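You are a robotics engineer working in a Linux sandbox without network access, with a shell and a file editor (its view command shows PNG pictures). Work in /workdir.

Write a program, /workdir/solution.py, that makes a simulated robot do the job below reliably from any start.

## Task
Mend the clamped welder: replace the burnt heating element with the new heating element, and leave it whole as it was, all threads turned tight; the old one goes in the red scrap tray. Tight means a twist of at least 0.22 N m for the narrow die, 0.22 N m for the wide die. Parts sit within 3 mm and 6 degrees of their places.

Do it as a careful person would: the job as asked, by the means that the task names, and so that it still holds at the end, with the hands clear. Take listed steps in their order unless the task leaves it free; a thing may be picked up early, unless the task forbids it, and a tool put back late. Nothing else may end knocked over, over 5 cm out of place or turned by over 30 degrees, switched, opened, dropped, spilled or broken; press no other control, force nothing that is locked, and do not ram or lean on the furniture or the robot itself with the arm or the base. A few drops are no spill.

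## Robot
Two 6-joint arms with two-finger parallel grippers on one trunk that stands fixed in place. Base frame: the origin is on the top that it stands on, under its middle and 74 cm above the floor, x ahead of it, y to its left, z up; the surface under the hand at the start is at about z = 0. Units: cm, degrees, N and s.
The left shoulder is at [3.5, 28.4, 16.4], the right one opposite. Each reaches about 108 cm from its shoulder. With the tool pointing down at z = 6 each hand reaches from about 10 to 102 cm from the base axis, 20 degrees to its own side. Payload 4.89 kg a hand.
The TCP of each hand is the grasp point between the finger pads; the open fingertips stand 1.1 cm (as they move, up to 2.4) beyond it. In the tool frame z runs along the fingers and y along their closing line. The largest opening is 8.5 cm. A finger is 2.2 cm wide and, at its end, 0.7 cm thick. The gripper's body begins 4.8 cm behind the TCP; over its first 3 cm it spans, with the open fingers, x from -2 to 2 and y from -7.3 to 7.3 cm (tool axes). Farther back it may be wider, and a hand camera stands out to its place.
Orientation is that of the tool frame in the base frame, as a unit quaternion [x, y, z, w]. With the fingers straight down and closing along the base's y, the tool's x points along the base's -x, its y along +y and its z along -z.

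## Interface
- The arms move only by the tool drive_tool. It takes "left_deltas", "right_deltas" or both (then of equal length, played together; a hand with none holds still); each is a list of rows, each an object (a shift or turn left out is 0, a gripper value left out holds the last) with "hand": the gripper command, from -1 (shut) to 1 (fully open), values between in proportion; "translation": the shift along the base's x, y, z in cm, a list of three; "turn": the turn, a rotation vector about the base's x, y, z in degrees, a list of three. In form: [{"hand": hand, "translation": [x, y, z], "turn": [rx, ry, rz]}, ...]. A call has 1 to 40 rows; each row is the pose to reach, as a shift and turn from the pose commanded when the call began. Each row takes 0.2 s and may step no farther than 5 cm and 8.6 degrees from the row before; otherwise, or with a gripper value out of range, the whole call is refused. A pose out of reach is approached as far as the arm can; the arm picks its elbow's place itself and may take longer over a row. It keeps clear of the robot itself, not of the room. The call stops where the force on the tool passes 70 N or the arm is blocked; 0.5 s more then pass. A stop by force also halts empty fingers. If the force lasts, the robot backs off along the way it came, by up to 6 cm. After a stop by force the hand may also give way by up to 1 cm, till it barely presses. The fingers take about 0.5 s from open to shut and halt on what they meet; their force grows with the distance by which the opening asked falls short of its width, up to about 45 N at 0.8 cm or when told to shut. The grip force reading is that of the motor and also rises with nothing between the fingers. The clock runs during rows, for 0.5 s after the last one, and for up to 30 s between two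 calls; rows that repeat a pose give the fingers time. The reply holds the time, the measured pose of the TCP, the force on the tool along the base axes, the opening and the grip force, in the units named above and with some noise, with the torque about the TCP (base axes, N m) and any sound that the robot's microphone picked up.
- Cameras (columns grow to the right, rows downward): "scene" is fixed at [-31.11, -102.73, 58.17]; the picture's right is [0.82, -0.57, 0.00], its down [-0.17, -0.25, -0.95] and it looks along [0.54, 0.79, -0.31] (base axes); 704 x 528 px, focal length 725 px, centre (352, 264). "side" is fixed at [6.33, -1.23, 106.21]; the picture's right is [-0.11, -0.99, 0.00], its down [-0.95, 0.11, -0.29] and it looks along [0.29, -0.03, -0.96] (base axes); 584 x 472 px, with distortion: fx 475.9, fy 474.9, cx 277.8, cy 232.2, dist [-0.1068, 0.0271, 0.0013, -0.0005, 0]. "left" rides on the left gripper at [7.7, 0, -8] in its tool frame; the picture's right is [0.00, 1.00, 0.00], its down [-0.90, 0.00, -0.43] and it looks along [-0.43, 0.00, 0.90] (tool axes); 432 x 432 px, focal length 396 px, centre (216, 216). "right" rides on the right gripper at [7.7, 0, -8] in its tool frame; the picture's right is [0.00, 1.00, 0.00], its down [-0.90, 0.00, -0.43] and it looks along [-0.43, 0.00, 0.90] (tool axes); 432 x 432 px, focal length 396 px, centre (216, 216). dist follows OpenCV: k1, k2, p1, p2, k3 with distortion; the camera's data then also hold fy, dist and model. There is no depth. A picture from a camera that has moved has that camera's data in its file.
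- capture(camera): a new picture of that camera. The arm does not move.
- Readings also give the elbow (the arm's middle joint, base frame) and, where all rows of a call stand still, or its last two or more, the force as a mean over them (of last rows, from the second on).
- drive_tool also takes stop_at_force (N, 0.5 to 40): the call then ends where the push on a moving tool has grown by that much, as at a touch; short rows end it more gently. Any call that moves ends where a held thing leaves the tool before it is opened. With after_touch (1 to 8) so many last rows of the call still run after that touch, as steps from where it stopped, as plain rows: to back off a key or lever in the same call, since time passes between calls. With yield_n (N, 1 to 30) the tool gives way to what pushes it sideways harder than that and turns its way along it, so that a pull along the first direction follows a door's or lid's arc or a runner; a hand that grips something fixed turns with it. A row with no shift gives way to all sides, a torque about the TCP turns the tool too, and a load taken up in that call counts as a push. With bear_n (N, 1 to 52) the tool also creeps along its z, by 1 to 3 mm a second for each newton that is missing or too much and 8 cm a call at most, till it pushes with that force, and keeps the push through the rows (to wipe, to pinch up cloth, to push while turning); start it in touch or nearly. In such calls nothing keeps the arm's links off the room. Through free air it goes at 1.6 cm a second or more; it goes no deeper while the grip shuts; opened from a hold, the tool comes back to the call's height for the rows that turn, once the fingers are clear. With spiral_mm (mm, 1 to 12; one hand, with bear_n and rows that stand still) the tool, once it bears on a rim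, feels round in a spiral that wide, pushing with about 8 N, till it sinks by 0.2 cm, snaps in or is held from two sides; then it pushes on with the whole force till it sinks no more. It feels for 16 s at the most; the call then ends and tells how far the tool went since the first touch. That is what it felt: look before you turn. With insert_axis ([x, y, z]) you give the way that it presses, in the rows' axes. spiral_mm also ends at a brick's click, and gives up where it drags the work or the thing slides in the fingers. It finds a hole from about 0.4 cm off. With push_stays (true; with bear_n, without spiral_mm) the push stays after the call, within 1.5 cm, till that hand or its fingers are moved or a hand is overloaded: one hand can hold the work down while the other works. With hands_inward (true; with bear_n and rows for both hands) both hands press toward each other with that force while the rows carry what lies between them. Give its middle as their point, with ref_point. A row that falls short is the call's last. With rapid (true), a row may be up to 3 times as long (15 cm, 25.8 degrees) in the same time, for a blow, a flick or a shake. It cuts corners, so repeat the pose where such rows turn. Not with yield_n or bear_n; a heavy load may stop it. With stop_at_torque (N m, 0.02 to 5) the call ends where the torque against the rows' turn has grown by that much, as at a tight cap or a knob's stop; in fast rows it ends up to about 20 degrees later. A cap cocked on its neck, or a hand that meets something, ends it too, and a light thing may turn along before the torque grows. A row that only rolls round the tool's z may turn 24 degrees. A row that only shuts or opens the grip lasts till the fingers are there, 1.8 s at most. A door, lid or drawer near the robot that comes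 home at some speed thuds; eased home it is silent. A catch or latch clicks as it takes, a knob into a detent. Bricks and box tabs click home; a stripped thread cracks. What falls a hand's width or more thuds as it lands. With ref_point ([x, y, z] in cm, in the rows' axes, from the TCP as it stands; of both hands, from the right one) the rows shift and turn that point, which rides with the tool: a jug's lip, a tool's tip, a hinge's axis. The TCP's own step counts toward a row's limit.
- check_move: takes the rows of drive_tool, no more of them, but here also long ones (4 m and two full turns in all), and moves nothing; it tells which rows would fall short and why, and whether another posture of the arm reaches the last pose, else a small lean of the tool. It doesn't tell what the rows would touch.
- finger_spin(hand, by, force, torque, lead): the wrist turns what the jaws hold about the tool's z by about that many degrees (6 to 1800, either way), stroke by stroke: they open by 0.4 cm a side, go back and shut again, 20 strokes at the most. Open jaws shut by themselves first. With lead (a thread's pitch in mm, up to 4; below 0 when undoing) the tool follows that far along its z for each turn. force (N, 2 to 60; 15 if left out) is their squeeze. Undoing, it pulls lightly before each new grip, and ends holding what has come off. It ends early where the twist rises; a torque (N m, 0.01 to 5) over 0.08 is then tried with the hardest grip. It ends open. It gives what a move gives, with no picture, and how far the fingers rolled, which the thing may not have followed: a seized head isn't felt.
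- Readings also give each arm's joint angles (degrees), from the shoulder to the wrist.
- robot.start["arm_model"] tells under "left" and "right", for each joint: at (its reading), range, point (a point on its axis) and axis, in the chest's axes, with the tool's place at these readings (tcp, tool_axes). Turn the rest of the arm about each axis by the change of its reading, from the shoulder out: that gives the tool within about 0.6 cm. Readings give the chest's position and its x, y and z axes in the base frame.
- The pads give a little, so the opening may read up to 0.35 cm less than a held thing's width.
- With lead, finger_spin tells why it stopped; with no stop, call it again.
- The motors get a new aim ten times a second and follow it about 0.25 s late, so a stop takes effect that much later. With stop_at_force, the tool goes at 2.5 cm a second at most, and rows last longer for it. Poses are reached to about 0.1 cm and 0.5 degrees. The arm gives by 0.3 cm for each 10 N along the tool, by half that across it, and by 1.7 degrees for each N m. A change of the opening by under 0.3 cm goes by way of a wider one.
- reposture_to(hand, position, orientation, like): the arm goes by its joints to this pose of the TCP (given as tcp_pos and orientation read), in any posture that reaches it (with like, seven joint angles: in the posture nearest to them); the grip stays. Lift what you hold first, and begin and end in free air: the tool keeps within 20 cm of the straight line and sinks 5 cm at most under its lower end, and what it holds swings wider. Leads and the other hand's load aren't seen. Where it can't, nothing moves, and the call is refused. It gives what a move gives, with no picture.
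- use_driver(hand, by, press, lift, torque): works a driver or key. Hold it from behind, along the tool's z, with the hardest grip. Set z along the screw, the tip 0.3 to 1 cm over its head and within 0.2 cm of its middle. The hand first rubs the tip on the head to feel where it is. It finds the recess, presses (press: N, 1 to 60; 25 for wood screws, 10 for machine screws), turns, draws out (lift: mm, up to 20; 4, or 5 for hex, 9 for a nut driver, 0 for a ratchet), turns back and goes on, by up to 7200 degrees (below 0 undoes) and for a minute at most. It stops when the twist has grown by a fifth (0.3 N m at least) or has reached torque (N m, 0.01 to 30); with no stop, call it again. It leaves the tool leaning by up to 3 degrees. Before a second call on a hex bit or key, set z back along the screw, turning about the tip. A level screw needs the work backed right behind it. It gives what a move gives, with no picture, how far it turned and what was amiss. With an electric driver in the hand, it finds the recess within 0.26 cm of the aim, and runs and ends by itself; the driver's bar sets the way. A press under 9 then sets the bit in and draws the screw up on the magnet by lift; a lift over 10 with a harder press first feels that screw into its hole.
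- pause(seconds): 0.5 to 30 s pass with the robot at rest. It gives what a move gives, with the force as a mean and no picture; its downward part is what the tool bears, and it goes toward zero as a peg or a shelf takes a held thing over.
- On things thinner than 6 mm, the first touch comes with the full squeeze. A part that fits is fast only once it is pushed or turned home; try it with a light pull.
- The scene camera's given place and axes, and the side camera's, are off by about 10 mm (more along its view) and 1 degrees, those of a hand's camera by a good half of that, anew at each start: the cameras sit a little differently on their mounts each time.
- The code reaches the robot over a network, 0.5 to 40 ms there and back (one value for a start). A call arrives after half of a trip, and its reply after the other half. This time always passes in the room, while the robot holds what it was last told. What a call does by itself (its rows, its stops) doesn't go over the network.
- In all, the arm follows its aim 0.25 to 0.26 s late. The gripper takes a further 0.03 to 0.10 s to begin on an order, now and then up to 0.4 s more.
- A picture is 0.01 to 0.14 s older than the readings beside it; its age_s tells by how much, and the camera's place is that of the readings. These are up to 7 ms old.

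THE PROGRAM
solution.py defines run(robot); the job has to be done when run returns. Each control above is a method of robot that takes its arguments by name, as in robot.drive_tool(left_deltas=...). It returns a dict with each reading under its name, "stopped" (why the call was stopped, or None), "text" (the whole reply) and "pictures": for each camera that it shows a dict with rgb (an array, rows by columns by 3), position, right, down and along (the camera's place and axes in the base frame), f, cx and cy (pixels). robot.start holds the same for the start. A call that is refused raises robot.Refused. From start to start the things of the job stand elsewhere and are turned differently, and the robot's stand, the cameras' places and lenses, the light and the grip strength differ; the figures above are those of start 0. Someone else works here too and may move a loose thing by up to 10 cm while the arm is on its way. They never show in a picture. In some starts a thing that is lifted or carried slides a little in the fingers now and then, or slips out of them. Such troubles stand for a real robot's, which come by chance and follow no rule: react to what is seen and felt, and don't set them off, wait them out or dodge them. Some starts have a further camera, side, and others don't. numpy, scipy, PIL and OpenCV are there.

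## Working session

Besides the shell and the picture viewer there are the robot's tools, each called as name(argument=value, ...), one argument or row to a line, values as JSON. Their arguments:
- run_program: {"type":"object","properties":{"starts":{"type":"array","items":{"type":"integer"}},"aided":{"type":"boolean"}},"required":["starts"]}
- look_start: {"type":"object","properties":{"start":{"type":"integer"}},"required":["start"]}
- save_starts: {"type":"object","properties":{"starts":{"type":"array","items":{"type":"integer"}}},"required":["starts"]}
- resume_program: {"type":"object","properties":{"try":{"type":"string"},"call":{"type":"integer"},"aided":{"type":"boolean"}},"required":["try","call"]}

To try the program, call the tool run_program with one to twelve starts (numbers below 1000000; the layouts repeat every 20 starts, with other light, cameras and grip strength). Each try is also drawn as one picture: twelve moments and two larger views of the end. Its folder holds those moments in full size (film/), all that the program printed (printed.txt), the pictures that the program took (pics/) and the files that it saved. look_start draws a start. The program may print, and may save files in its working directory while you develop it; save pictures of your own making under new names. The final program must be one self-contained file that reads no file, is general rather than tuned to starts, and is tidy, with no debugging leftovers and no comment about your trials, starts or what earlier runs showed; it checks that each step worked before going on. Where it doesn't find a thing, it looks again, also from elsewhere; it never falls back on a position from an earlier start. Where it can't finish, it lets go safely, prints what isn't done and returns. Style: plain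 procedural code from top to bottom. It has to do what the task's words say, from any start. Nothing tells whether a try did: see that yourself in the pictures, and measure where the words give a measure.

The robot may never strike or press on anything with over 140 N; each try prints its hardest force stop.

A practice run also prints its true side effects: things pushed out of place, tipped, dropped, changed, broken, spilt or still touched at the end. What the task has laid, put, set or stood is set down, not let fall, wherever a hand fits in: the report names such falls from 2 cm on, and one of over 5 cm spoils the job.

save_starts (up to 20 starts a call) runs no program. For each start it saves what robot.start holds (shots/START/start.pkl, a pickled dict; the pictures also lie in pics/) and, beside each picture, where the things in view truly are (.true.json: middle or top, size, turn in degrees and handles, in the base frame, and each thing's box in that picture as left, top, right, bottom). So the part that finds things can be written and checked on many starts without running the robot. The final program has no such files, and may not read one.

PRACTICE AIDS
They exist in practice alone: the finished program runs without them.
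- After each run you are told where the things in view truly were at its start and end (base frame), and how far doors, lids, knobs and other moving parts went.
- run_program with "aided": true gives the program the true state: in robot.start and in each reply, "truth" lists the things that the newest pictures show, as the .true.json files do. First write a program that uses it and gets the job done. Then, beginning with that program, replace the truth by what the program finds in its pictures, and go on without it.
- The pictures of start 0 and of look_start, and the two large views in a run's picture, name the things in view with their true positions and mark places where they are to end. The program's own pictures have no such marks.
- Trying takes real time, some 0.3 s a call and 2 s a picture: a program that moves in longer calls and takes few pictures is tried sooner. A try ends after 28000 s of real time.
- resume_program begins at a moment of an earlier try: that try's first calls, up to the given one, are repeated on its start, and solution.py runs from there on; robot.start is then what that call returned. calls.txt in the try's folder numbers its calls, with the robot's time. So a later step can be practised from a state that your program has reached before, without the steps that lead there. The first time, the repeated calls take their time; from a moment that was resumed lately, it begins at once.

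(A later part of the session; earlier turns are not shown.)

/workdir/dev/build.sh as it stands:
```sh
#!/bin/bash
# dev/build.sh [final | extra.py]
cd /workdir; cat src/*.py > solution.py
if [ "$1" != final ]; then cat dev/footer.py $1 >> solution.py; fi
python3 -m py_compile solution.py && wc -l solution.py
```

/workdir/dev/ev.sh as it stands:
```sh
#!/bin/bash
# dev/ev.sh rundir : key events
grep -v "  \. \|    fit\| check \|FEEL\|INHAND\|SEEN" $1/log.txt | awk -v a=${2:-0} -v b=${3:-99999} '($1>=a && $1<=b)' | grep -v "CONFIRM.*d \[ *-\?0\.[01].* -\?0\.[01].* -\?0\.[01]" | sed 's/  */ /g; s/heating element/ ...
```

```bash
cd /workdir && cat src/30_vision* src/50_finding*
```

```text
# ---------------------------------------------------------------- vision

def edge_field(image, blur):
    """Edge energy of a colour image by doubled direction, in units of the image's own grain."""
    mix = np.array([[1, 1, 1], [2, -2, 0], [1, 1, -2]], np.float32) / 3
    channels = cv2.GaussianBlur(image.astype(np.float32) @ mix.T, (0, 0), blur)
    across = cv2.Sobel(channels, cv2.CV_32F, 1, 0)
    down = cv2.Sobel(channels, cv2.CV_32F, 0, 1)
    field = np.dstack([(across ** 2 - down ** 2).sum(2), (2 * across * down).sum(2)])
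    energy = np.linalg.norm(field, axis=2)
    return field / (np.median(energy[energy > 0]) + 1.0)


def tint_of(colours):
    """Redness, blueness and brightness, as logarithms."""
    return np.log(colours.astype(np.float32) + 8) @ np.array([[1, 0, 0], [-1, -1, 1], [0, 1, 0]], np.float32)


def make_view(picture, tool, gap):
    """What the fitting needs of a hand-camera picture."""
    rgb = np.ascontiguousarray(picture["rgb"], np.uint8)
    if picture.get("dist") is not None:
        lens = [[picture["f"], 0, picture["cx"]], [0, picture.get("fy", picture["f"]), picture["cy"]], [0, 0, 1]]
        square = [[picture["f"], 0, picture["cx"]], [0, picture["f"], picture["cy"]], [0, 0, 1]]
        rgb = cv2.undistort(rgb, np.array(lens), np.array(picture["dist"], float), None, np.array(square))
    camera = frame(picture["position"])
    axes = np.array([picture["right"], picture["down"], picture["along"]], float)
    camera[:3, :3] = Rotation.from_matrix(axes.T).as_matrix()
    doubled = cv2.resize(rgb, None, fx=2, fy=2, interpolation=cv2.INTER_CUBIC)
    view = {"rgb": rgb, "tints": tint_of(cv2.blur(rgb, (3, 3))), "field": edge_field(doubled, 1.4), "camera": camera,
            "f": picture["f"], "centre": np.array([picture["cx"], picture["cy"]]) - 0.5,
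            "fingers": posed(fingers(gap, 0.2), tool), "open": np.pad(np.ones(np.array(rgb.shape[:2]) - 6, np.uint8), 3)}
    for finger in np.split(project(view, inverse(camera), view["fingers"]["edges"][:, 0]).astype(np.int32), 2):
        cv2.fillConvexPoly(view["open"], cv2.convexHull(finger), 0)
    return view


def project(view, to_camera, points):
    local = carry(to_camera, points)
    return local[..., :2] / np.maximum(local[..., 2:], 0.5) * view["f"] + view["centre"]


def in_picture(view, pixels, border=3):
    size = np.array(view["rgb"].shape[1::-1])
    return ((pixels > border) & (pixels < size - 1 - border)).all(-1)


def match_edges(shape, pose, view, mount, reach, screens=()):
    """For each visible edge sample: its pixel and normal, and the offset and merit of the picture's edges near it."""
    camera = inverse(pose) @ view["camera"] @ mount
    edges = visible_edges(shape, camera[:3, 3], [solid @ pose for solid in [*view["fingers"]["solids"], *screens]])
    edges = edges[in_picture(view, project(view, inverse(camera), edges[:, 0]))]
    pixels = project(view, inverse(camera), edges[:, 0])
    along = unit(project(view, inverse(camera), edges[:, 0] + 0.01 * edges[:, 1]) - pixels)
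    normals = along[:, ::-1] * [1, -1]
    if not len(edges):
        return edges, pixels, normals, np.zeros(0), np.zeros(0)

    steps = np.arange(-2.5 * reach - 0.5, 2.5 * reach + 0.6, 0.5)
    grid = 2 * (pixels[:, None] + normals[:, None] * steps[:, None]) + 0.5
    field = cv2.remap(view["field"], grid.astype(np.float32), None, cv2.INTER_LINEAR)
    doubled = np.c_[normals[:, 0] ** 2 - normals[:, 1] ** 2, 2 * normals[:, 0] * normals[:, 1]]
    strength = np.sqrt(np.maximum((field * doubled[:, None]).sum(2), 0))
    before, middle, after = strength[:, :-2], strength[:, 1:-1], strength[:, 2:]
    peaks = (middle > before) & (middle >= after)
    offsets = steps[1:-1] + 0.25 * (after - before) / np.maximum(2 * middle - before - after, 1e-6) * peaks
    merit = peaks * middle ** 2 / (middle ** 2 + 16) * np.exp(-0.5 * (offsets / reach) ** 2)
    return edges, pixels, normals, (merit * offsets).sum(1) / (merit.sum(1) + 1e-6), merit.max(1)


def fit(shape, pose, views, mount, spread, reaches, mount_spread=1e-4, screens=()):
    """Moves a shape, and the camera on its mount if allowed, until the edges agree with the views.

    spread and mount_spread bound the three shifts and three turns; reaches are the
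    shrinking search widths in pixels.  Returns the pose, the mount and a score from 0 to 1.
    """
    stiffness = np.diag(1 / np.r_[np.ones(6) * spread, np.ones(6) * mount_spread] ** 2)
    change = np.zeros(12)

    def state(values):
        return pose @ frame(values[:3], values[3:6]), mount @ frame(values[6:9], values[9:])

    for reach in reaches:
        now, seat = state(change)
        nudged = [state(change + 1e-3 * axis) for axis in np.eye(12)]
        normal, gradient, earned, possible = stiffness.copy(), -stiffness @ change, 0.0, 5.0
        for view in views:
            edges, pixels, normals, offsets, merit = match_edges(shape, now, view, seat, reach, screens)
            # Long lengthwise edges must not outvote the few that run across.
            lengthwise = np.abs(edges[:, 1, 0]) > 0.95
            share = np.where(lengthwise, min(1, ((~lengthwise).sum() + 10) / (lengthwise.sum() + 10)), 1)
            moved = np.array([project(view, inverse(view["camera"] @ m) @ p, edges[:, 0]) for p, m in nudged])
            slopes = ((moved - pixels) * normals).sum(2) / 1e-3
            weighted = slopes * share * merit / max(reach, 1.5) ** 2
            normal += weighted @ slopes.T
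            gradient += weighted @ offsets
            earned += share @ merit
            possible += share.sum()
        change += np.linalg.solve(normal, gradient)
    return (*state(change), earned / possible)


def level_grid(middle, cells, cell, height):
    """Points of a level square round middle; columns run along x and rows along y."""
    ticks = (np.arange(cells) - cells // 2) * cell
    return np.dstack([*np.meshgrid(middle[0] + ticks, middle[1] + ticks), np.full((cells, cells), height)])


def resample(view, mount, grid, image):
    """An image of this view at the grid points, and where these are really seen."""
    pixels = project(view, inverse(view["camera"] @ mount), grid).astype(np.float32)
    values = cv2.remap(image, pixels, None, cv2.INTER_LINEAR, borderMode=cv2.BORDER_REPLICATE)
    return values, cv2.remap(view["open"], pixels, None, cv2.INTER_NEAREST) > 0


def search(shape, rest, view, mount, middle, yaw_step, count, cells=320, cell=0.2):
    """The likeliest places and yaws of a shape lying in the pose rest, by matching its outline from above."""
    edges = visible_edges(posed(shape, rest), 1e4 * UP)
    edges = edges[np.abs(edges[:, 1, 2]) < 0.7]
    levels = np.round(edges[:, 0, 2] / 1.5)
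    layers = []
    for level in np.unique(levels):
        chosen = edges[levels == level]
        colours, seen = resample(view, mount, level_grid(middle, cells, cell, chosen[:, 0, 2].mean()), view["rgb"])
        field = edge_field(colours, 0.7) @ np.array([1, 1j]) * seen
        field = ndimage.gaussian_filter(field / (np.abs(field) + 16), 0.8)
        layers.append((chosen[:, 0] @ [1, 1j, 0], chosen[:, 1] @ [1, 1j, 0], fft.fft2(field.astype(np.complex64))))

    yaws = np.arange(0, 360, yaw_step)
    scores = []
    for turn in np.exp(1j * np.radians(yaws)):
        spectrum = 0
        for points, tangents, layer in layers:
            spots = np.round(points * turn / cell)
            template = np.zeros((cells, cells), np.complex64)
            np.add.at(template, (spots.imag.astype(int), spots.real.astype(int)), -(tangents * turn) ** 2)
            spectrum = spectrum + layer * fft.fft2(template).conj()
        scores.append(fft.ifft2(spectrum).real)
    scores = np.array(scores)
    window = (max(1, 30 // yaw_step), 9, 9)
    peaks = np.argwhere(scores == ndimage.maximum_filter(scores, window, mode="wrap"))
    peaks = peaks[np.argsort(-scores[tuple(peaks.T)])[:count]]
    grid = level_grid(middle, cells, cell, 0.0)
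    return [upright(*grid[row, column], yaws[k]) @ rest for k, row, column in peaks]


def agreement(edges, turns, places, view, mount, field):
    """How well the edge samples, in each of many poses, correlate with a blurred edge field of the view."""
    points, tangents, first, second = edges.transpose(1, 2, 0).astype(np.float32)
    to_camera = inverse(view["camera"] @ mount)
    axes = (to_camera[:3, :3] @ turns).astype(np.float32)
    origins = carry(to_camera, places).astype(np.float32)
    eyes = unit(-(origins[:, None] @ axes)[:, 0])
    shows = np.where((first * second).sum(0) < 0.7, np.maximum(eyes @ first, eyes @ second) > 0,
                     np.abs(eyes @ (first + second)) < 0.6)
    x, y, z = axes.transpose(1, 0, 2) @ points + origins.T[..., None]
    dx, dy, dz = axes.transpose(1, 0, 2) @ tangents
    u, v = x / np.maximum(z, 1), y / np.maximum(z, 1)
    column, row = view["centre"].tolist()
    found = cv2.remap(field, u * view["f"] + column, v * view["f"] + row, cv2.INTER_NEAREST).view(np.complex64)[..., 0]
    normals = dy - v * dz + 1j * (dx - u * dz)
    lengths = np.abs(normals) + 1e-6
    wanted = (normals / lengths) ** 2
    weights = shows * lengths / ((shows * lengths).sum(1, keepdims=True) + 1)
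    return ((weights * found * wanted).sum(1) - (weights * found).sum(1) * (weights * wanted).sum(1)).real


def agreements(edges, turns, places, views, mount, fields, blur):
    """The same, summed over the views and worked out in batches."""
    total = np.zeros(len(turns))
    for view, field in zip(views, fields):
        field = cv2.GaussianBlur(field, (0, 0), blur)
        field /= np.linalg.norm(field, axis=2, keepdims=True) + 0.3 / blur
        for batch in np.array_split(np.arange(len(turns)), len(turns) // 1000 + 1):
            total[batch] += agreement(edges, turns[batch], places[batch], view, mount, field)
    return total


def any_turns(last, count, chance):
    """Ways in which a fallen thing may be turned: on any side, leaning, or rolled from how it last was."""
    def spins(axis):
        return Rotation.from_rotvec(np.outer(chance.uniform(0, 360, count), axis), degrees=True)

    def jolts(angle):
        return Rotation.from_rotvec(chance.normal(0, angle, (count, 3)), degrees=True)

    sides = Rotation.create_group("O")[chance.integers(24, size=count)]
    kinds = [spins(UP), jolts(10) * spins(UP), spins(UP) * sides, jolts(30) * spins(UP) * sides,
             jolts(12) * Rotation.from_matrix(last[:3, :3]) * spins((1, 0, 0))]
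    return Rotation.concatenate(kinds).as_matrix()


def swarm(thing, last, views, mount, colours, solids, table, chance):
    """The likeliest poses of a thing that may lie anyhow; colours tells for each view where its colour shows.

    Many guesses are laid on the edges of that colour in the first view, and the best climb on from there.
    """
    fields = []
    for view, colour in zip(views, colours):
        field = cv2.resize(view["field"], None, fx=0.5, fy=0.5, interpolation=cv2.INTER_AREA)
        near_colour = cv2.dilate(cv2.erode(colour, np.ones((2, 2))), np.ones((9, 9))) * view["open"]
        fields.append(field * near_colour[..., None] / (np.linalg.norm(field, axis=2, keepdims=True) + 16))

    edges = posed(thing.shape, frame(-thing.middle))["edges"]
    share = np.where((edges[:, 2] * edges[:, 3]).sum(1) < 0.7, 1, 0.25)
    direction = np.abs(edges[:, 1]).argmax(1)
    share /= np.sqrt(np.bincount(direction, share))[direction]
    edges = edges[chance.choice(len(edges), 96, replace=False, p=share / share.sum())]

    turns = any_turns(last, 40000, chance)
    odds = np.linalg.norm(fields[0], axis=2).astype(float) ** 2 + 1e-9
    rows, columns = np.unravel_index(chance.choice(odds.size, len(turns), p=odds.ravel() / odds.sum()), odds.shape)
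    camera = views[0]["camera"] @ mount
    rays = np.c_[(np.c_[columns, rows] - views[0]["centre"]) / views[0]["f"], np.ones(len(rows))] @ camera[:3, :3].T
    rays /= rays[:, 2:]
    nearby = camera[:3, 3] + rays * (table + 3 - camera[2, 3]) + chance.normal(0, 2.5, rays.shape)
    heights = np.maximum(tops(nearby, solids), table) - (turns[:, 2] @ edges[:, 0].T).min(1)
    arms = np.einsum("nij,nj->ni", turns, edges[chance.integers(len(edges), size=len(turns)), 0])
    places = camera[:3, 3] + rays * (heights + arms[:, 2] - camera[2, 3])[:, None] - arms

    steps = [1.0, 0.8, 0.7, 0.7, 0.6, 0.5, 0.4, 0.3, 0.25, 0.2, 0.15, 0.1][0 if thing.size[0] > 10 else 3:]
    scores = agreements(edges, turns, places, views, mount, fields, 1 + 8 * steps[0])
    for step in steps:
        best = np.argsort(-scores)[:15000]
        best = best[clearance(places[best], solids) > -0.3]
        cells = np.round(np.c_[places[best], 2 * np.abs(turns[best, 2])])
        best = best[np.sort(np.unique(cells, axis=0, return_index=True)[1])][:int(1200 * step)].repeat(20)
        jolts = chance.normal(0, step, (len(best), 6)) * np.resize(np.linspace(0, 1, 20) ** 0.5, len(best))[:, None]
        turns = turns[best] @ Rotation.from_rotvec(jolts[:, 3:] / thing.radii).as_matrix()
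        places = places[best] + jolts[:, :3]
        scores = agreements(edges, turns, places, views, mount, fields, 1 + 8 * step)
        best = scores.reshape(-1, 20).argmax(1) + np.arange(0, len(scores), 20)
        turns, places, scores = turns[best], places[best], scores[best]

    poses = []
    for i in np.argsort(-scores):
        pose = frame(places[i], Rotation.from_matrix(turns[i]).as_rotvec(degrees=True))
        if sum(apart(pose, other)[0] < 0.8 for other in poses) < 2 and len(poses) < 10:
            poses.append(pose)
    return [pose @ frame(-thing.middle) for pose in poses]


# ---------------------------------------------------------------- finding things

COARSE = [8, 8, 6, 6, 4, 4, 4, 3, 3, 3, 2, 2, 1.5, 1, 1]
FINE = [4, 4, 3, 3, 2, 2, 1.5, 1, 1]
LEVEL = [1, 1, 0.1, 0.5, 0.5, 5]
LOOSE = [1, 1, 1, 15, 15, 15]
SURVEY = [(34, 32), (34, 9), (34, -14)]
FARTHER = [(40, 37), (24, 38), (22, 16), (40, 10), (24, -8)]
SURE, PLAUSIBLE = 0.55, 0.38


def snap(job):
    return make_view(job.robot.capture(camera="left")["pictures"]["left"], job.tool, job.gap)


def viewpoint(job, point, distance, yaw=0.0, lean=25.0):
    """The tool's pose for a picture of a point from this distance; at a lean of 25 the camera looks straight down."""
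    tool = upright(0, 0, 0, yaw) @ frame(turn=(0, lean, 0)) @ TOOL_DOWN
    tool[:3, 3] = np.array(point) - carry(tool @ job.camera_in_tool, (0, 0, distance))
    return off_the_wall(job, tool, np.array(point))


def look(job, tool):
    travel(job, tool)
    drive(job, [{"translation": [0, 0, 0]}])
    return snap(job)


def look_round(job, point, distance, count):
    """So many pictures of a point from different sides, as far as the arm gets there."""
    point = np.minimum(point, job.welder[:3, 3] + (8, 38, 9))
    tools = [viewpoint(job, point, distance, yaw, lean)
             for yaw, lean in [(0, 25), (0, 0), (-90, 0), (90, 0), (-160, 10), (-45, 10), (0, 40), (-90, 25)]]
    views = []
    for tool in tools:
        if len(views) < count and reachable(job, tool):
            views.append(look(job, tool))
    return views


def best_fit(job, shape, starts, views, spread, reaches, screens=()):
    fits = [fit(shape, start, views, job.mount, spread, reaches, screens=screens) for start in starts]
    pose, _, score = max(fits, key=lambda found: found[2])
    return pose, score


def find_welder(job):
    """Finds the welder and, from pictures all round it, how the camera really sits on the hand."""
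    for spots in (SURVEY, FARTHER):
        surveyed = [look(job, viewpoint(job, (x, y, 0), 50)) for x, y in spots]
        job.survey += surveyed
        starts = [start for view, spot in zip(surveyed, spots)
                  for start in search(WELDER, np.eye(4), view, job.mount, spot, 3, 2, cells=400)]
        fits = [fit(WELDER, start, surveyed, job.mount, [2, 2, 1, 0.01, 0.01, 3], COARSE, 0.3) for start in starts]
        rough, _, score = max(fits, key=lambda found: found[2])
        if score < PLAUSIBLE:
            continue
        views = [look(job, viewpoint(job, carry(rough, (x, 0, 5)), 25, yaw, lean))
                 for x, yaw, lean in [(8, 0, 25), (-3, 0, 0), (0, 90, 0), (6, 45, 20), (5, -90, 0),
                                      (2, -160, 15), (-2, -90, -15), (7, -90, 25)]]
        spread = [2, 2, 0.5, 0.01, 0.01, 3]
        pose, mount, _ = fit(WELDER, rough, views + surveyed, job.mount, spread, [20, 20, 16, 16, 12, 12] + COARSE, 0.6)
        pose, mount, score = fit(WELDER, pose, views + surveyed, mount, spread, FINE, 0.6)
        if score > SURE:
            job.welder, job.mount, job.table = pose, mount, pose[2, 3]
            tints = on_skin(job, WIDE, seat_of(job, WIDE), views, [view["tints"] for view in views])
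            job.grey = np.median(tints, axis=0)
            return
    raise Setback("the welder wasn't found")


def seat_of(job, name):
    return job.welder @ PARTS[name].seat


def likeness(job, name, view):
    """How well each pixel has the colour of a thing."""
    tint = PARTS[name].tint
    leeway = np.array([0.05, 0.05, 0.4]) + np.array([0.2, 0.15, 0]) * abs(tint[0])
    return np.exp(-0.5 * (((view["tints"] - job.grey - tint) / leeway) ** 2).sum(2)).astype(np.float32)


def on_skin(job, name, pose, views, images):
    """The values of an image of each view at points just inside a thing's outline."""
    found = [resample(view, job.mount, carry(pose, [PARTS[name].skin]), image) for view, image in zip(views, images)]
    return np.concatenate([values[seen] for values, seen in found])


def colour_fits(job, name, pose, views):
    values = on_skin(job, name, pose, views, [likeness(job, name, view) for view in views])
    return len(values) > 0 and values.mean() > 0.2


def facing_like(name, pose, model):
    """Of the poses that look the same for this thing, the one nearest in yaw to model."""
    symmetry = PARTS[name].symmetry
    turn = yaw_of(inverse(pose) @ model)
    return pose @ upright(0, 0, 0, symmetry * round(turn / symmetry) if symmetry else turn)


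def outline_guesses(job, name, views, middle):
    """Poses at which a thing may lie flat round the point middle, or nearly flat, judged by its outline."""
    thing, view = PARTS[name], views[0]
    rests, variants = [np.eye(4)], [(0, 0)]
    if thing.shape is ELEMENT:
        rests, variants = [frame((0, 0, 0.7))], [(-0.7, 0), (0.7, 0), (0, 15), (0, -15)]
    elif name in (NARROW, WIDE, GUARD):
        rests.append(frame((-thing.size[2] / 2, 0, thing.size[0] / 2), (0, 90, 0)))
    guesses = []
    for rest in rests:
        for place in search(thing.shape, raised(rest, job.table), view, job.mount, middle, 3 if thing.size[0] > 10 else 6, 4):
            ray = view["camera"][:3, 3] - place[:3, 3]
            starts = [frame(ray * rise / ray[2]) @ place @ frame(turn=(tilt, 0, 0)) for rise, tilt in variants]
            spread = LEVEL if name == SCRAP else [2, 2, 2, 15, 10, 10]
            guesses.append(best_fit(job, thing.shape, starts, views, spread, COARSE, surroundings(job, name))[0])
    return guesses


def rate(job, name, start, views):
    """A thing's pose fitted from a start, its score, and the evidence for it, which grows with all that shows of it."""
    thing, solids = PARTS[name], surroundings(job, name)
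    pose, score = best_fit(job, thing.shape, [start], views, LEVEL if name == SCRAP else LOOSE, FINE, solids)
    points = carry(pose, thing.shape["edges"][:, 0])
    sunk = points[:, 2].min() < job.table - (0.5 if len(views) > 1 else 2)
    inside = clearance(points, solids).min() < -0.6 or clearance(carry(pose, [thing.middle]), solids)[0] < -0.4
    if sunk or inside and len(views) > 1 and name != SCRAP or not colour_fits(job, name, pose, views):
        return SimpleNamespace(pose=pose, score=0.0, evidence=-math.inf)
    merits = np.concatenate([match_edges(thing.shape, pose, view, job.mount, 1, solids)[4] for view in views])
    return SimpleNamespace(pose=pose, score=score, evidence=(merits - 0.45).sum())


def best_rated(job, name, starts, views):
    return max((rate(job, name, start, views) for start in starts), key=lambda found: found.evidence)


def spot(job, name, view):
    """Where a single picture from high up shows a thing most likely."""
    return best_rated(job, name, outline_guesses(job, name, [view], view["camera"][:2, 3]), [view])


def recognise(job, name, views, last):
    """Where pictures from several sides show a thing that was last seen at this pose and may lie anyhow by now."""
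    thing = PARTS[name]
    starts = [last, *outline_guesses(job, name, views, last[:2, 3])]
    if name == SCRAP:
        return best_rated(job, name, starts, views)
    colours = [likeness(job, name, view) for view in views]
    starts += [seat_of(job, name), *swarm(thing, last, views, job.mount, colours, surroundings(job, name), job.table, job.chance)]
    twists = [frame(thing.middle, sign * 35 * axis / thing.radii) @ frame(-thing.middle)
              for axis in np.eye(3) for sign in (-1, 1)]
    for _ in range(3):
        best = best_rated(job, name, starts, views)
        starts = [best.pose @ change for change in (np.eye(4), thing.twin, *twists)]
    return best


def locate(job, name):
    """Finds a loose thing: first where it last was, then from high over the rest of the table."""
    found = []

    def look_at(guess):
        for _ in range(3):
            views = look_round(job, (*guess[:2, 3], job.table + 2), 34, 4)
            if len(views) < 2:
                return
            best = recognise(job, name, views, guess)
            found.append((best, views))
            if best.score < PLAUSIBLE or math.dist(best.pose[:2, 3], guess[:2, 3]) < (12 if best.score > SURE else 5):
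                return
            guess = best.pose

    open_to(job, WIDEST)
    if name in job.places:
        look_at(job.places[name])
    for x, y in SURVEY + FARTHER:
        if any(best.score > SURE for best, _ in found):
            break
        seen = spot(job, name, look(job, viewpoint(job, (x, y, job.table), 50)))
        if seen.score > PLAUSIBLE and seen.pose[0, 3] < job.welder[0, 3] + 25:
            look_at(seen.pose)
    found = [entry for entry in found if entry[0].score > PLAUSIBLE]
    if not found:
        raise Setback(f"the {name} wasn't found")
    best, job.views[name] = max(found, key=lambda entry: entry[0].evidence)
    job.places[name] = facing_like(name, best.pose, job.places.get(name, job.welder))


def note_from_survey(job, name):
    """Notes where a thing lies if the first pictures show it."""
    seen = max((spot(job, name, view) for view in job.survey), key=lambda found: found.evidence)
    if seen.score > PLAUSIBLE:
        job.places[name] = facing_like(name, seen.pose, job.welder)


def confirm(job, name, pose, view, earlier=()):
    """Checks in a close picture that a thing lies at about this pose, and returns its exact pose."""
    spread = [0.5, 0.5, 0.5, 5, 5, 3] if earlier else LEVEL
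    screens = surroundings(job, name)
    starts = [pose @ frame((x, y, 0)) for x, y in [(0, 0), (0.3, 0), (-0.3, 0), (0, 0.3), (0, -0.3)]]
    found, score = best_fit(job, PARTS[name].shape, starts, [view, *earlier], spread, COARSE, screens)
    if earlier:
        score = best_fit(job, PARTS[name].shape, [found], [view], LEVEL, FINE[4:], screens)[1]
    if score < PLAUSIBLE or apart(found, pose)[0] > 1.0 or name == SCRAP and not colour_fits(job, name, found, [view]):
        raise Setback(f"the {name} isn't where it was")
    return facing_like(name, found, pose)


def measure_in_hand(job):
    """Measures how the held part sits in the fingers, where it can slide and swing between the pads."""
    name, expected = job.held, job.tool @ job.in_hand
    view = snap(job)
    pose, score = best_fit(job, PARTS[name].shape, [expected], [view], [0.3, 0.2, 0.02, 0.3, 0.5, 0.3], COARSE)
    changes = [frame((x, 0, z)) for x, z in [(-0.4, 0), (0.4, 0), (0, -0.4), (0, 0.4), (0, 0.8)]]
    changes += [frame(1.5 * UP, (0, swing, 0)) @ frame(-1.5 * UP) for swing in (-42, -28, -15, -6, 6, 15, 28, 42)]
    starts = [job.tool @ change @ job.in_hand for change in changes]
    slid, slid_score = best_fit(job, PARTS[name].shape, starts, [view], [0.5, 0.2, 0.5, 0.3, 3, 0.3], [12, 12] + COARSE)
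    if slid_score > score + 0.06:
        pose, score = slid, slid_score
    seen = score > (0.46 if PARTS[name].shape is ELEMENT else 0.35)
    if seen:
        job.places[name] = facing_like(name, pose, expected)
        job.in_hand = inverse(job.tool) @ job.places[name]
    if not seen or tilt_of(job.in_hand @ TOOL_DOWN) > 12:
        raise Setback(f"the {name} has shifted in the fingers")
```

```bash
cd /workdir && cat dev/x3.py && dev/build.sh
```

```text
# ---- forced drops: DROPS = chance per first carry of each step
import random as _rd
_H = dict(arm=None, left=0, p=globals().get('DROPS', 1.0), only=globals().get('ONLY'))
_mp0, _drive0, _tp0 = move_part, drive, transport
def move_part(job, name, put, *a):
    _rd.seed(float(job.mount[0, 3]) + len(name) + 7 * len(put.__name__) + ord(name[0]))
    _H['left'] = _rd.random() < _H['p'] and (not _H['only'] or name in _H['only'])
    _H['arm'] = None
    _H['dist'] = _rd.uniform(-1, 10); _H['back'] = put not in (park, scrap)
    return _mp0(job, name, put, *a)
def transport(job, place):
    if _H['left']: _H['left'] = False; _H['arm'] = seat_of(job, job.held)[:2, 3]
    return _tp0(job, place)
def drive(job, rows, **o):
    if _H['arm'] is not None and job.held and not o and 'translation' in rows[0]:
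        at = [(frame(job.tool[:3, 3] + r['translation'], r.get('turn', (0, 0, 0))) @ frame(-job.tool[:3, 3]) @ job.tool @ job.in_hand)[:2, 3] for r in rows]
        d = [np.linalg.norm(p - _H['arm']) for p in at]
        k = next((i for i, x in enumerate(d) if (x <= max(_H['dist'], 0.5) if _H['back'] else x >= _H['dist'])), None)
        if k is not None:
            _H['arm'] = None
            rows = [dict(r) for r in rows[:k + 3]]
            rows[k]['hand'] = min(1, 2 * (job.gap + 0.9) / WIDEST - 1)
            name, job.held = job.held, None
            _drive0(job, rows); job.held = name
            _log('DROP', name, 'at %.1f' % d[k])
            rows = [{'hand': -1.0}]
    return _drive0(job, rows, **o)
_p1 = print
def print(*a, **k):
    if 'file' not in k and str(a[0]).startswith('setback'): _log('PRINT', *a)
    else: _p1(*a, **k)
1586 solution.py
```

run_program(
  starts=[107,114,115,113,120,106,109,111,119,104,112,116],
  aided=true,
)

```text
start 107: the program ran to its end; ended at 1067 s after 604 calls; force stops 0; side effects: none; picture: runs/026_start107/film.png
truly, at the start (base frame, cm): new heating element middle [39.3, 25.8, 1.8], turned -179.0 degrees; upper half plate middle [28.2, -3.0, 4.8], turned -90.0 degrees; terminal guard middle [28.2, -14.1, 4.4], turned -90.0 degrees; narrow die middle [28.2, 1.0, 6.9], turned -90.0 degrees; wide die middle [28.2, -7.0, 7.2], turned -90.0 degrees; red scrap tray top [18.7, 21.5, 0.4], turned -90.0 degrees; leaflet middle [46.9, -4.8, 13.3], turned -91.0 degrees; red scrap tray middle [18.7, 21.5, 1.1], turned -90.0 degrees
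truly, at the end (base frame, cm): new heating element middle [39.7, 28.1, 1.1], turned 167.0 degrees; upper half plate middle [28.2, -3.0, 4.8], turned -90.0 degrees; terminal guard middle [28.2, -14.1, 4.4], turned -90.0 degrees; narrow die middle [32.2, 37.5, 1.5], turned -164.0 degrees; wide die middle [16.3, -6.9, 1.8], turned -161.0 degrees; red scrap tray top [18.7, 21.5, 0.4], turned -90.0 degrees; leaflet middle [46.9, -4.8, 13.3], turned -91.0 degrees; red scrap tray middle [18.7, 21.5, 1.1], turned -90.0 degrees
setback: the arm was stopped on its way
setback: the arm was stopped on its way
setback: the arm was stopped on its way
setback: the arm was stopped on its way
setback: the arm was stopped on its way
setback: the arm was stopped on its way
setback: the arm was stopped on its way
setback: the arm was stopped on its way
setback: the arm was stopped on its way
setback: the arm was stopped on its way
Stopped: too many setbacks with the wide die. Not done: take off the wide die; take off the terminal guard; take off the upper half plate; take off the porcelain bridge; put the burnt heating element in the tray; fit the new heating element; fit the porcelain bridge; fit the upper half plate; fit the terminal guard; screw on the wide die; screw on the narrow die.
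t=1067

start 114: the program ran to its end; ended at 865 s after 521 calls; force stops 0; side effects: none; picture: runs/026_start114/film.png
truly, at the start (base frame, cm): new heating element middle [42.1, 13.8, 2.0], turned -103.0 degrees; upper half plate middle [38.2, -3.0, 4.8], turned -90.0 degrees; terminal guard middle [38.2, -14.1, 4.4], turned -90.0 degrees; narrow die middle [38.2, 1.0, 6.9], turned -90.0 degrees; wide die middle [38.2, -7.0, 7.2], turned -90.0 degrees; red scrap tray top [28.7, 21.5, 0.4], turned -90.0 degrees; leaflet middle [59.9, 2.9, 13.3], turned -95.0 degrees
truly, at the end (base frame, cm): new heating element middle [38.2, -5.4, 4.7], turned -90.0 degrees; upper half plate middle [38.2, -3.0, 4.8], turned -90.0 degrees; terminal guard middle [38.2, -14.1, 4.4], turned -90.0 degrees; narrow die middle [38.2, 1.0, 6.9], turned 28.0 degrees; wide die middle [38.2, -7.0, 7.2], turned -98.0 degrees; burnt heating element middle [28.7, 21.6, 1.3], turned -90.0 degrees; red scrap tray top [28.7, 21.5, 0.4], turned -90.0 degrees; leaflet middle [59.9, 2.9, 13.3], turned -95.0 degrees; red scrap tray middle [28.7, 21.5, 1.1], turned -90.0 degrees
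The welder is mended.
t=865

start 115: the program ran to its end; ended at 886 s after 519 calls; force stops 0; side effects: none; picture: runs/026_start115/film.png
truly, at the start (base frame, cm): new heating element middle [45.5, 12.1, 1.3], turned -99.0 degrees; upper half plate middle [38.2, -3.0, 4.8], turned -90.0 degrees; terminal guard middle [38.2, -14.1, 4.4], turned -90.0 degrees; narrow die middle [38.2, 1.0, 6.9], turned -90.0 degrees; wide die middle [38.2, -7.0, 7.2], turned -90.0 degrees; red scrap tray top [28.7, 21.5, 0.4], turned -90.0 degrees; leaflet middle [62.5, -9.1, 13.3], turned -89.0 degrees; red scrap tray middle [28.7, 21.5, 1.1], turned -90.0 degrees
truly, at the end (base frame, cm): new heating element middle [38.2, -5.4, 4.7], turned -90.0 degrees; upper half plate middle [38.2, -3.1, 4.8], turned -90.0 degrees; terminal guard middle [38.2, -14.1, 4.4], turned -90.0 degrees; narrow die middle [38.2, 1.0, 6.8], turned 30.0 degrees; wide die middle [38.2, -7.0, 7.2], turned 29.0 degrees; burnt heating element middle [28.7, 21.4, 1.3], turned -90.0 degrees; red scrap tray top [28.7, 21.5, 0.4], turned -90.0 degrees; leaflet middle [62.5, -9.1, 13.3], turned -89.0 degrees; red scrap tray middle [28.7, 21.5, 1.1], turned -90.0 degrees
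setback: the fingers didn't close on the new heating element
The welder is mended.
t=886

start 113: the program ran to its end; ended at 511 s after 356 calls; force stops 0; side effects: none; picture: runs/026_start113/film.png
truly, at the start (base frame, cm): new heating element middle [46.8, 21.7, 0.9], turned -97.0 degrees; upper half plate middle [38.2, 7.0, 4.8], turned -90.0 degrees; terminal guard middle [38.2, -4.1, 4.4], turned -90.0 degrees; narrow die middle [38.2, 11.0, 6.9], turned -90.0 degrees; wide die middle [38.2, 3.0, 7.2], turned -90.0 degrees; red scrap tray top [28.7, 31.5, 0.4], turned -90.0 degrees; leaflet middle [62.3, 5.8, 13.3], turned -91.0 degrees; red scrap tray middle [28.7, 31.5, 1.1], turned -90.0 degrees
truly, at the end (base frame, cm): new heating element middle [19.9, -11.9, 3.1], turned -138.0 degrees; upper half plate middle [26.2, 7.0, 0.6], turned -90.0 degrees; terminal guard middle [26.3, -6.5, 1.8], turned -90.0 degrees; narrow die middle [17.3, 10.0, 1.5], turned -179.0 degrees; wide die middle [16.7, 3.0, 1.8], turned -171.0 degrees; red scrap tray top [28.7, 31.5, 0.4], turned -90.0 degrees
setback: the arm fell short of its aim
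setback: the arm fell short of its aim
setback: the arm fell short of its aim
setback: the arm fell short of its aim
setback: the arm fell short of its aim
setback: the arm fell short of its aim
setback: the arm fell short of its aim
setback: the arm fell short of its aim
setback: the arm fell short of its aim
setback: the arm fell short of its aim
Stopped: too many setbacks with the new heating element. Not done: fit the new heating element; fit the porcelain bridge; fit the upper half plate; fit the terminal guard; screw on the wide die; screw on the narrow die.
t=511

start 120: the program ran to its end; ended at 805 s after 487 calls; force stops 0; side effects: none; picture: runs/026_start120/film.png
truly, at the start (base frame, cm): new heating element middle [47.5, -4.2, 0.9], turned -87.0 degrees; upper half plate middle [38.2, -3.0, 4.8], turned -90.0 degrees; terminal guard middle [38.2, -14.1, 4.4], turned -90.0 degrees; narrow die middle [38.2, 1.0, 6.9], turned -90.0 degrees; wide die middle [38.2, -7.0, 7.2], turned -90.0 degrees; red scrap tray top [28.7, 21.5, 0.4], turned -90.0 degrees; leaflet middle [63.1, -2.0, 13.3], turned -90.0 degrees; red scrap tray middle [28.7, 21.5, 1.1], turned -90.0 degrees
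truly, at the end (base frame, cm): new heating element middle [38.2, -5.4, 4.7], turned -90.0 degrees; upper half plate middle [38.2, -3.1, 4.8], turned -90.0 degrees; terminal guard middle [38.2, -14.1, 4.4], turned -90.0 degrees; narrow die middle [38.2, 1.0, 6.8], turned 27.0 degrees; wide die middle [38.2, -7.0, 7.2], turned 30.0 degrees; burnt heating element middle [28.6, 21.5, 1.3], turned -90.0 degrees; red scrap tray top [28.7, 21.5, 0.4], turned -90.0 degrees; leaflet middle [63.1, -2.0, 13.3], turned -90.0 degrees; red scrap tray middle [28.7, 21.5, 1.1], turned -90.0 degrees
The welder is mended.
t=805

start 106: the program ran to its end; ended at 1483 s after 780 calls; force stops 0; side effects: none; picture: runs/026_start106/film.png
truly, at the start (base frame, cm): new heating element middle [41.9, 20.5, 1.7], turned 109.0 degrees; upper half plate middle [33.2, 7.0, 4.8], turned -90.0 degrees; terminal guard middle [33.2, -4.1, 4.4], turned -90.0 degrees; narrow die middle [33.2, 11.0, 6.9], turned -90.0 degrees; wide die middle [33.2, 3.0, 7.2], turned -90.0 degrees; red scrap tray top [23.7, 31.5, 0.4], turned -90.0 degrees; leaflet middle [58.1, 8.0, 13.3], turned -90.0 degrees; red scrap tray middle [23.7, 31.5, 1.1], turned -90.0 degrees
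truly, at the end (base frame, cm): new heating element middle [41.9, 20.5, 1.7], turned 109.0 degrees; upper half plate middle [21.3, 6.9, 0.6], turned -90.0 degrees; porcelain bridge middle [18.7, -12.5, 0.6], turned -90.0 degrees; terminal guard middle [21.3, -6.5, 1.8], turned -90.0 degrees; narrow die middle [45.2, 35.5, 1.5], turned -176.0 degrees; wide die middle [44.7, -18.0, 1.8], turned -169.0 degrees; burnt heating element middle [23.8, 31.5, 1.3], turned -90.0 degrees; red scrap tray top [23.7, 31.5, 0.4], turned -90.0 degrees
setback: the burnt heating element doesn't go into the tray
setback: the burnt heating element doesn't go into the tray
setback: the burnt heating element doesn't go into the tray
setback: the burnt heating element wasn't found
setback: the burnt heating element wasn't found
setback: the burnt heating element wasn't found
setback: the burnt heating element wasn't found
setback: the burnt heating element wasn't found
setback: the burnt heating element wasn't found
setback: the burnt heating element wasn't found
Stopped: too many setbacks with the burnt heating element. Not done: put the burnt heating element in the tray; fit the new heating element; fit the porcelain bridge; fit the upper half plate; fit the terminal guard; screw on the wide die; screw on the narrow die.
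t=1483

start 109: the program ran to its end; ended at 1443 s after 811 calls; force stops 0; side effects: none; picture: runs/026_start109/film.png
truly, at the start (base frame, cm): new heating element middle [40.7, 22.7, 1.8], turned -115.0 degrees; upper half plate middle [33.2, -3.0, 4.8], turned -90.0 degrees; terminal guard middle [33.2, -14.1, 4.4], turned -90.0 degrees; narrow die middle [33.2, 1.0, 6.9], turned -90.0 degrees; wide die middle [33.2, -7.0, 7.2], turned -90.0 degrees; red scrap tray top [23.7, 21.5, 0.4], turned -90.0 degrees; leaflet middle [58.1, -2.0, 13.3], turned -90.0 degrees
truly, at the end (base frame, cm): new heating element middle [40.7, 22.7, 1.8], turned -115.0 degrees; upper half plate middle [21.1, -2.9, 0.6], turned -90.0 degrees; porcelain bridge middle [43.2, -14.0, 0.6], turned -90.0 degrees; terminal guard middle [21.2, -16.4, 1.8], turned -90.0 degrees; narrow die middle [42.9, 1.0, 1.5], turned -169.0 degrees; wide die middle [41.6, 38.0, 1.8], turned -161.0 degrees; burnt heating element middle [52.8, 33.0, 0.9], turned -90.0 degrees; leaflet middle [58.1, -2.0, 13.3], turned -90.0 degrees; red scrap tray middle [23.7, 21.5, 1.1], turned -90.0 degrees
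setback: the burnt heating element doesn't go into the tray
setback: the burnt heating element doesn't go into the tray
setback: the burnt heating element doesn't go into the tray
setback: the burnt heating element doesn't go into the tray
setback: the burnt heating element doesn't go into the tray
setback: the burnt heating element doesn't go into the tray
setback: the burnt heating element doesn't go into the tray
setback: the burnt heating element doesn't go into the tray
setback: the burnt heating element doesn't go into the tray
setback: the burnt heating element doesn't go into the tray
Stopped: too many setbacks with the burnt heating element. Not done: put the burnt heating element in the tray; fit the new heating element; fit the porcelain bridge; fit the upper half plate; fit the terminal guard; screw on the wide die; screw on the narrow die.
t=1443

start 111: the program ran to its end; ended at 812 s after 494 calls; force stops 0; side effects: none; picture: runs/026_start111/film.png
truly, at the start (base frame, cm): new heating element middle [45.0, 28.5, 1.7], turned -143.0 degrees; upper half plate middle [38.2, -3.0, 4.8], turned -90.0 degrees; terminal guard middle [38.2, -14.1, 4.4], turned -90.0 degrees; narrow die middle [38.2, 1.0, 6.9], turned -90.0 degrees; wide die middle [38.2, -7.0, 7.2], turned -90.0 degrees; red scrap tray top [28.7, 21.5, 0.4], turned -90.0 degrees; leaflet middle [60.1, -9.1, 13.3], turned -82.0 degrees
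truly, at the end (base frame, cm): new heating element middle [38.2, -5.3, 4.7], turned -90.0 degrees; upper half plate middle [38.2, -3.1, 4.8], turned -90.0 degrees; terminal guard middle [38.2, -14.1, 4.4], turned -90.0 degrees; narrow die middle [38.2, 1.0, 6.8], turned 28.0 degrees; wide die middle [38.2, -7.0, 7.2], turned 30.0 degrees; burnt heating element middle [28.7, 21.7, 1.3], turned -91.0 degrees; red scrap tray top [28.7, 21.5, 0.4], turned -90.0 degrees; leaflet middle [60.1, -9.1, 13.3], turned -82.0 degrees; red scrap tray middle [28.7, 21.5, 1.1], turned -90.0 degrees
The welder is mended.
t=812

start 119: the program ran to its end; ended at 356 s after 220 calls; force stops 1, the hardest at 70 N; side effects: none; picture: runs/026_start119/film.png
truly, at the start (base frame, cm): new heating element middle [44.6, 31.1, 1.7], turned -115.0 degrees; upper half plate middle [38.2, -3.0, 4.8], turned -90.0 degrees; terminal guard middle [38.2, -14.1, 4.4], turned -90.0 degrees; narrow die middle [38.2, 1.0, 6.9], turned -90.0 degrees; wide die middle [38.2, -7.0, 7.2], turned -90.0 degrees; red scrap tray top [28.7, 21.5, 0.4], turned -90.0 degrees; leaflet middle [58.1, -4.6, 13.3], turned -90.0 degrees; red scrap tray middle [28.7, 21.5, 1.1], turned -90.0 degrees
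truly, at the end (base frame, cm): new heating element middle [44.6, 31.1, 1.7], turned -115.0 degrees; upper half plate middle [38.2, -3.0, 4.8], turned -90.0 degrees; terminal guard middle [38.2, -14.1, 4.4], turned -90.0 degrees; narrow die middle [17.1, 4.9, 1.5], turned -173.0 degrees; wide die middle [26.2, -6.9, 1.8], turned -45.0 degrees; burnt heating element middle [38.2, -5.3, 4.7], turned -90.0 degrees; red scrap tray top [28.7, 21.5, 0.4], turned -90.0 degrees; leaflet middle [58.1, -4.6, 13.3], turned -90.0 degrees; red scrap tray middle [28.7, 21.5, 1.1], turned -90.0 degrees
setback: the wide die slipped out of the fingers
setback: the arm fell short of its aim
setback: the arm fell short of its aim
setback: the arm fell short of its aim
setback: the arm fell short of its aim
setback: the arm fell short of its aim
setback: the arm fell short of its aim
setback: the arm fell short of its aim
setback: the arm fell short of its aim
Stopped: too many setbacks with the wide die. Not done: take off the wide die; take off the terminal guard; take off the upper half plate; take off the porcelain bridge; put the burnt heating element in the tray; fit the new heating element; fit the porcelain bridge; fit the upper half plate; fit the terminal guard; screw on the wide die; screw on the narrow die.
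t=356

start 104: the program ran to its end; ended at 800 s after 488 calls; force stops 0; side effects: none; picture: runs/026_start104/film.png
truly, at the start (base frame, cm): new heating element middle [42.6, 16.8, 1.9], turned 68.0 degrees; upper half plate middle [38.2, -3.0, 4.8], turned -90.0 degrees; terminal guard middle [38.2, -14.1, 4.4], turned -90.0 degrees; narrow die middle [38.2, 1.0, 6.9], turned -90.0 degrees; wide die middle [38.2, -7.0, 7.2], turned -90.0 degrees; leaflet middle [61.3, -0.7, 13.3], turned -91.0 degrees; red scrap tray middle [28.7, 21.5, 1.1], turned -90.0 degrees
truly, at the end (base frame, cm): new heating element middle [38.2, -5.3, 4.7], turned -90.0 degrees; upper half plate middle [38.2, -3.0, 4.8], turned -90.0 degrees; terminal guard middle [38.2, -14.1, 4.4], turned -90.0 degrees; narrow die middle [38.2, 1.0, 6.8], turned 27.0 degrees; wide die middle [38.2, -7.0, 7.2], turned 33.0 degrees; burnt heating element middle [28.7, 21.4, 1.3], turned -90.0 degrees; red scrap tray top [28.7, 21.5, 0.4], turned -90.0 degrees; leaflet middle [61.3, -0.7, 13.3], turned -91.0 degrees; red scrap tray middle [28.7, 21.5, 1.1], turned -90.0 degrees
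The welder is mended.
t=800

start 112: the program ran to its end; ended at 852 s after 520 calls; force stops 0; side effects: none; picture: runs/026_start112/film.png
truly, at the start (base frame, cm): new heating element middle [43.6, 21.9, 2.5], turned 72.0 degrees; upper half plate middle [38.2, -3.0, 4.8], turned -90.0 degrees; terminal guard middle [38.2, -14.1, 4.4], turned -90.0 degrees; narrow die middle [38.2, 1.0, 6.9], turned -90.0 degrees; wide die middle [38.2, -7.0, 7.2], turned -90.0 degrees; red scrap tray top [28.7, 21.5, 0.4], turned -90.0 degrees; leaflet middle [61.9, 5.2, 13.3], turned -93.0 degrees; red scrap tray middle [28.7, 21.5, 1.1], turned -90.0 degrees
truly, at the end (base frame, cm): new heating element middle [38.2, -5.4, 4.7], turned -90.0 degrees; upper half plate middle [38.2, -3.0, 4.8], turned -90.0 degrees; terminal guard middle [38.2, -14.1, 4.4], turned -90.0 degrees; narrow die middle [38.2, 1.0, 6.8], turned 29.0 degrees; wide die middle [38.2, -7.0, 7.2], turned 29.0 degrees; burnt heating element middle [28.7, 21.5, 1.3], turned -90.0 degrees; red scrap tray top [28.7, 21.5, 0.4], turned -90.0 degrees; leaflet middle [61.9, 5.2, 13.3], turned -93.0 degrees; red scrap tray middle [28.7, 21.5, 1.1], turned -90.0 degrees
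setback: the porcelain bridge isn't where it was
The welder is mended.
t=852

start 116: the program ran to its end; ended at 1005 s after 630 calls; force stops 0; side effects: none; picture: runs/026_start116/film.png
truly, at the start (base frame, cm): new heating element middle [47.5, 30.8, 0.9], turned 87.0 degrees; upper half plate middle [38.2, 2.0, 4.8], turned -90.0 degrees; terminal guard middle [38.2, -9.1, 4.4], turned -90.0 degrees; narrow die middle [38.2, 6.0, 6.9], turned -90.0 degrees; wide die middle [38.2, -2.0, 7.2], turned -90.0 degrees; red scrap tray top [28.7, 26.5, 0.4], turned -90.0 degrees; leaflet middle [63.1, 3.0, 13.3], turned -90.0 degrees; red scrap tray middle [28.7, 26.5, 1.1], turned -90.0 degrees
truly, at the end (base frame, cm): new heating element middle [38.2, -0.3, 4.7], turned -90.0 degrees; upper half plate middle [38.2, 2.0, 4.9], turned -90.0 degrees; terminal guard middle [38.2, -9.1, 4.4], turned -90.0 degrees; narrow die middle [38.2, 6.0, 7.0], turned 37.0 degrees; wide die middle [38.2, -2.0, 7.2], turned -152.0 degrees; burnt heating element middle [28.8, 26.5, 1.3], turned -90.0 degrees; red scrap tray top [28.7, 26.5, 0.4], turned -90.0 degrees; leaflet middle [63.1, 3.0, 13.3], turned -90.0 degrees; red scrap tray middle [28.7, 26.5, 1.1], turned -90.0 degrees
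setback: the porcelain bridge has shifted in the fingers
setback: the terminal guard doesn't sit right
The welder is mended.
t=1005
```

```bash
cd /workdir && dev/ev.sh runs/026_start107 | head -40; cat dev/lg.sh
```

```text
 35 50.8 WELDER [28.26 -2.99 0.02] y-90.0 t0.0 [ 0.38 -0.36 -0.56] [ 0.07 -0.02 0.63] T [28.2, -3.0, 4.8] y-90.0 t0 z[4.2, 5.4]
 37 50.8 SPOT upper half plate [16.26 -2.99 0.02] y-90.0 t0.0 tool [16.26 -2.99 2.19] y-90.0 t0.0
 42 50.8 SPOT terminal guard [41.25 33.51 0.01] y-90.0 t0.0 tool [41.25 33.51 3.39] y-90.0 t0.0
 44 50.8 SPOT porcelain bridge [ 16.76 -14.99 0.02] y-90.0 t0.0 tool [ 16.76 -15.39 2.39] y-90.0 t0.0
 48 50.8 SPOT wide die [42.25 41.01 0.01] y-90.0 t0.0 tool [42.25 41.01 3.11] y-90.0 t0.0
 53 50.8 SPOT narrow die [32.25 37.51 0.01] y-90.0 t0.0 tool [32.25 37.51 3.1 ] y-90.0 t0.0
 55 74.0 CONFIRM narrow die [28.26 1. 5.38] y-90.0 t0.1 d [ 0.01 0. -0.04] T [28.2, 1.0, 6.9] y-90.0 t0 z[5.4, 8.3]
 105 156.0 SPOT narrow die [32.25 37.51 0.01] y-90.0 t0.0 tool [32.25 37.51 3.1 ] y-90.0 t0.0
 116 179.0 DONE narrow die park
 167 267.0 SPOT wide die [42.25 41.01 0.01] y-90.0 t0.0 tool [42.25 41.01 3.11] y-90.0 t0.0
 171 284.1 PRINT setback: the arm was stopped on its way
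 173 284.1 SPOT wide die [16.26 -6.99 0.02] y-90.0 t0.0 tool [16.26 -6.99 3.11] y-90.0 t0.0
 199 323.6 RECOG wide die [186, 190, 194, 199] [16.32 -7.12 -0.01] y24.2 t0.2 0.63 142
 199 323.6 LOCATE wide die [16.32 -7.12 -0.01] y-90.0 t0.2 T [16.2, -7.1, 1.8] y-157.0 t0 z[0.0, 3.5]
 200 323.6 GRIP wide die True w 5.0 skew 0.0 up [0. 0. 1.] tool [16.31 -7.12 3.09] y-90.0 t0.2
 203 345.6 CONFIRM wide die [16.31 -7.12 -0.01] y-90.0 t0.2 d [ 0.01 -0.02 0. ] T [16.2, -7.1, 1.8] y-157.0 t0 z[0.0, 3.5]
 215 358.6 SPOT wide die [42.25 41.01 0.01] y-90.0 t0.0 tool [42.25 41.01 3.11] y-90.0 t0.0
 218 370.1 PRINT setback: the arm was stopped on its way
 220 370.1 SPOT wide die [16.26 -6.99 0.02] y-90.0 t0.0 tool [16.27 -7.03 3.12] y-89.8 t0.1
 246 409.4 RECOG wide die [233, 237, 241, 246] [16.29 -6.99 -0.02] y-6.0 t0.2 0.63 145
 246 409.4 LOCATE wide die [16.29 -6.99 -0.02] y-90.0 t0.2 T [16.2, -7.0, 1.8] y-157.0 t0 z[0.0, 3.5]
 247 409.4 GRIP wide die True w 5.0 skew 0.0 up [0. 0. 1.] tool [16.28 -6.98 3.08] y-90.0 t0.2
 250 429.6 CONFIRM wide die [16.29 -6.99 -0. ] y-90.0 t0.3 d [ 0. -0. 0.02] T [16.2, -7.0, 1.8] y-157.0 t0 z[0.0, 3.5]
 263 443.2 SPOT wide die [42.25 41.01 0.01] y-90.0 t0.0 tool [42.25 41.01 3.11] y-90.0 t0.0
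 266 454.9 PRINT setback: the arm was stopped on its way
 268 454.9 SPOT wide die [16.26 -6.99 0.02] y-90.0 t0.0 tool [16.25 -7.03 3.1 ] y-89.8 t0.3
 294 493.9 RECOG wide die [281, 285, 289, 294] [16.25 -6.98 -0.03] y33.8 t0.3 0.63 151
 294 493.9 LOCATE wide die [16.25 -6.98 -0.03] y-90.0 t0.3 T [16.2, -7.0, 1.8] y-158.0 t0 z[0.0, 3.5]
 295 493.9 GRIP wide die True w 5.0 skew 0.0 up [0. 0. 1.] tool [16.24 -6.97 3.07] y-90.0 t0.3
 298 514.8 CONFIRM wide die [16.24 -6.98 -0.01] y-90.0 t0.3 d [ 0. -0.01 0.02] T [16.2, -7.0, 1.8] y-158.0 t0 z[0.0, 3.5]
 309 526.5 SPOT wide die [42.25 41.01 0.01] y-90.0 t0.0 tool [42.25 41.01 3.11] y-90.0 t0.0
 312 538.8 PRINT setback: the arm was stopped on its way
 314 538.8 SPOT wide die [16.26 -6.99 0.02] y-90.0 t0.0 tool [16.25 -6.99 3.14] y-89.9 t0.1
 340 577.8 RECOG wide die [327, 331, 335, 340] [16.27 -6.95 -0.03] y3.7 t0.1 0.63 147
 340 577.8 LOCATE wide die [16.27 -6.95 -0.03] y-90.0 t0.1 T [16.2, -7.0, 1.8] y-158.0 t0 z[0.0, 3.5]
 341 577.8 GRIP wide die True w 5.0 skew 0.0 up [0. 0. 1.] tool [16.27 -6.95 3.07] y-90.0 t0.1
 357 611.1 SPOT wide die [42.25 41.01 0.01] y-90.0 t0.0 tool [42.25 41.01 3.11] y-90.0 t0.0
 360 623.6 PRINT setback: the arm was stopped on its way
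 362 623.6 SPOT wide die [16.26 -6.99 0.02] y-90.0 t0.0 tool [16.27 -7. 3.13] y-89.8 t0.1
 388 662.3 RECOG wide die [375, 379, 383, 388] [16.35 -6.99 -0.03] y-33.0 t0.4 0.64 149
#!/bin/bash
# dev/lg.sh rundir from to  : compact log lines with drive calls
awk -v a=$2 -v b=$3 '($1>=a && $1<=b)' $1/log.txt | grep -v '    fit' | sed "s/'translation'/t/; s/'turn'/r/; s/stopped in row/S/; s/(left hand): //; s/the force on the tool changed by as much as was asked/touch/; s/'stop_at_force'/saf/; s/ {} / /" | cut -c1-${4:-210}
```

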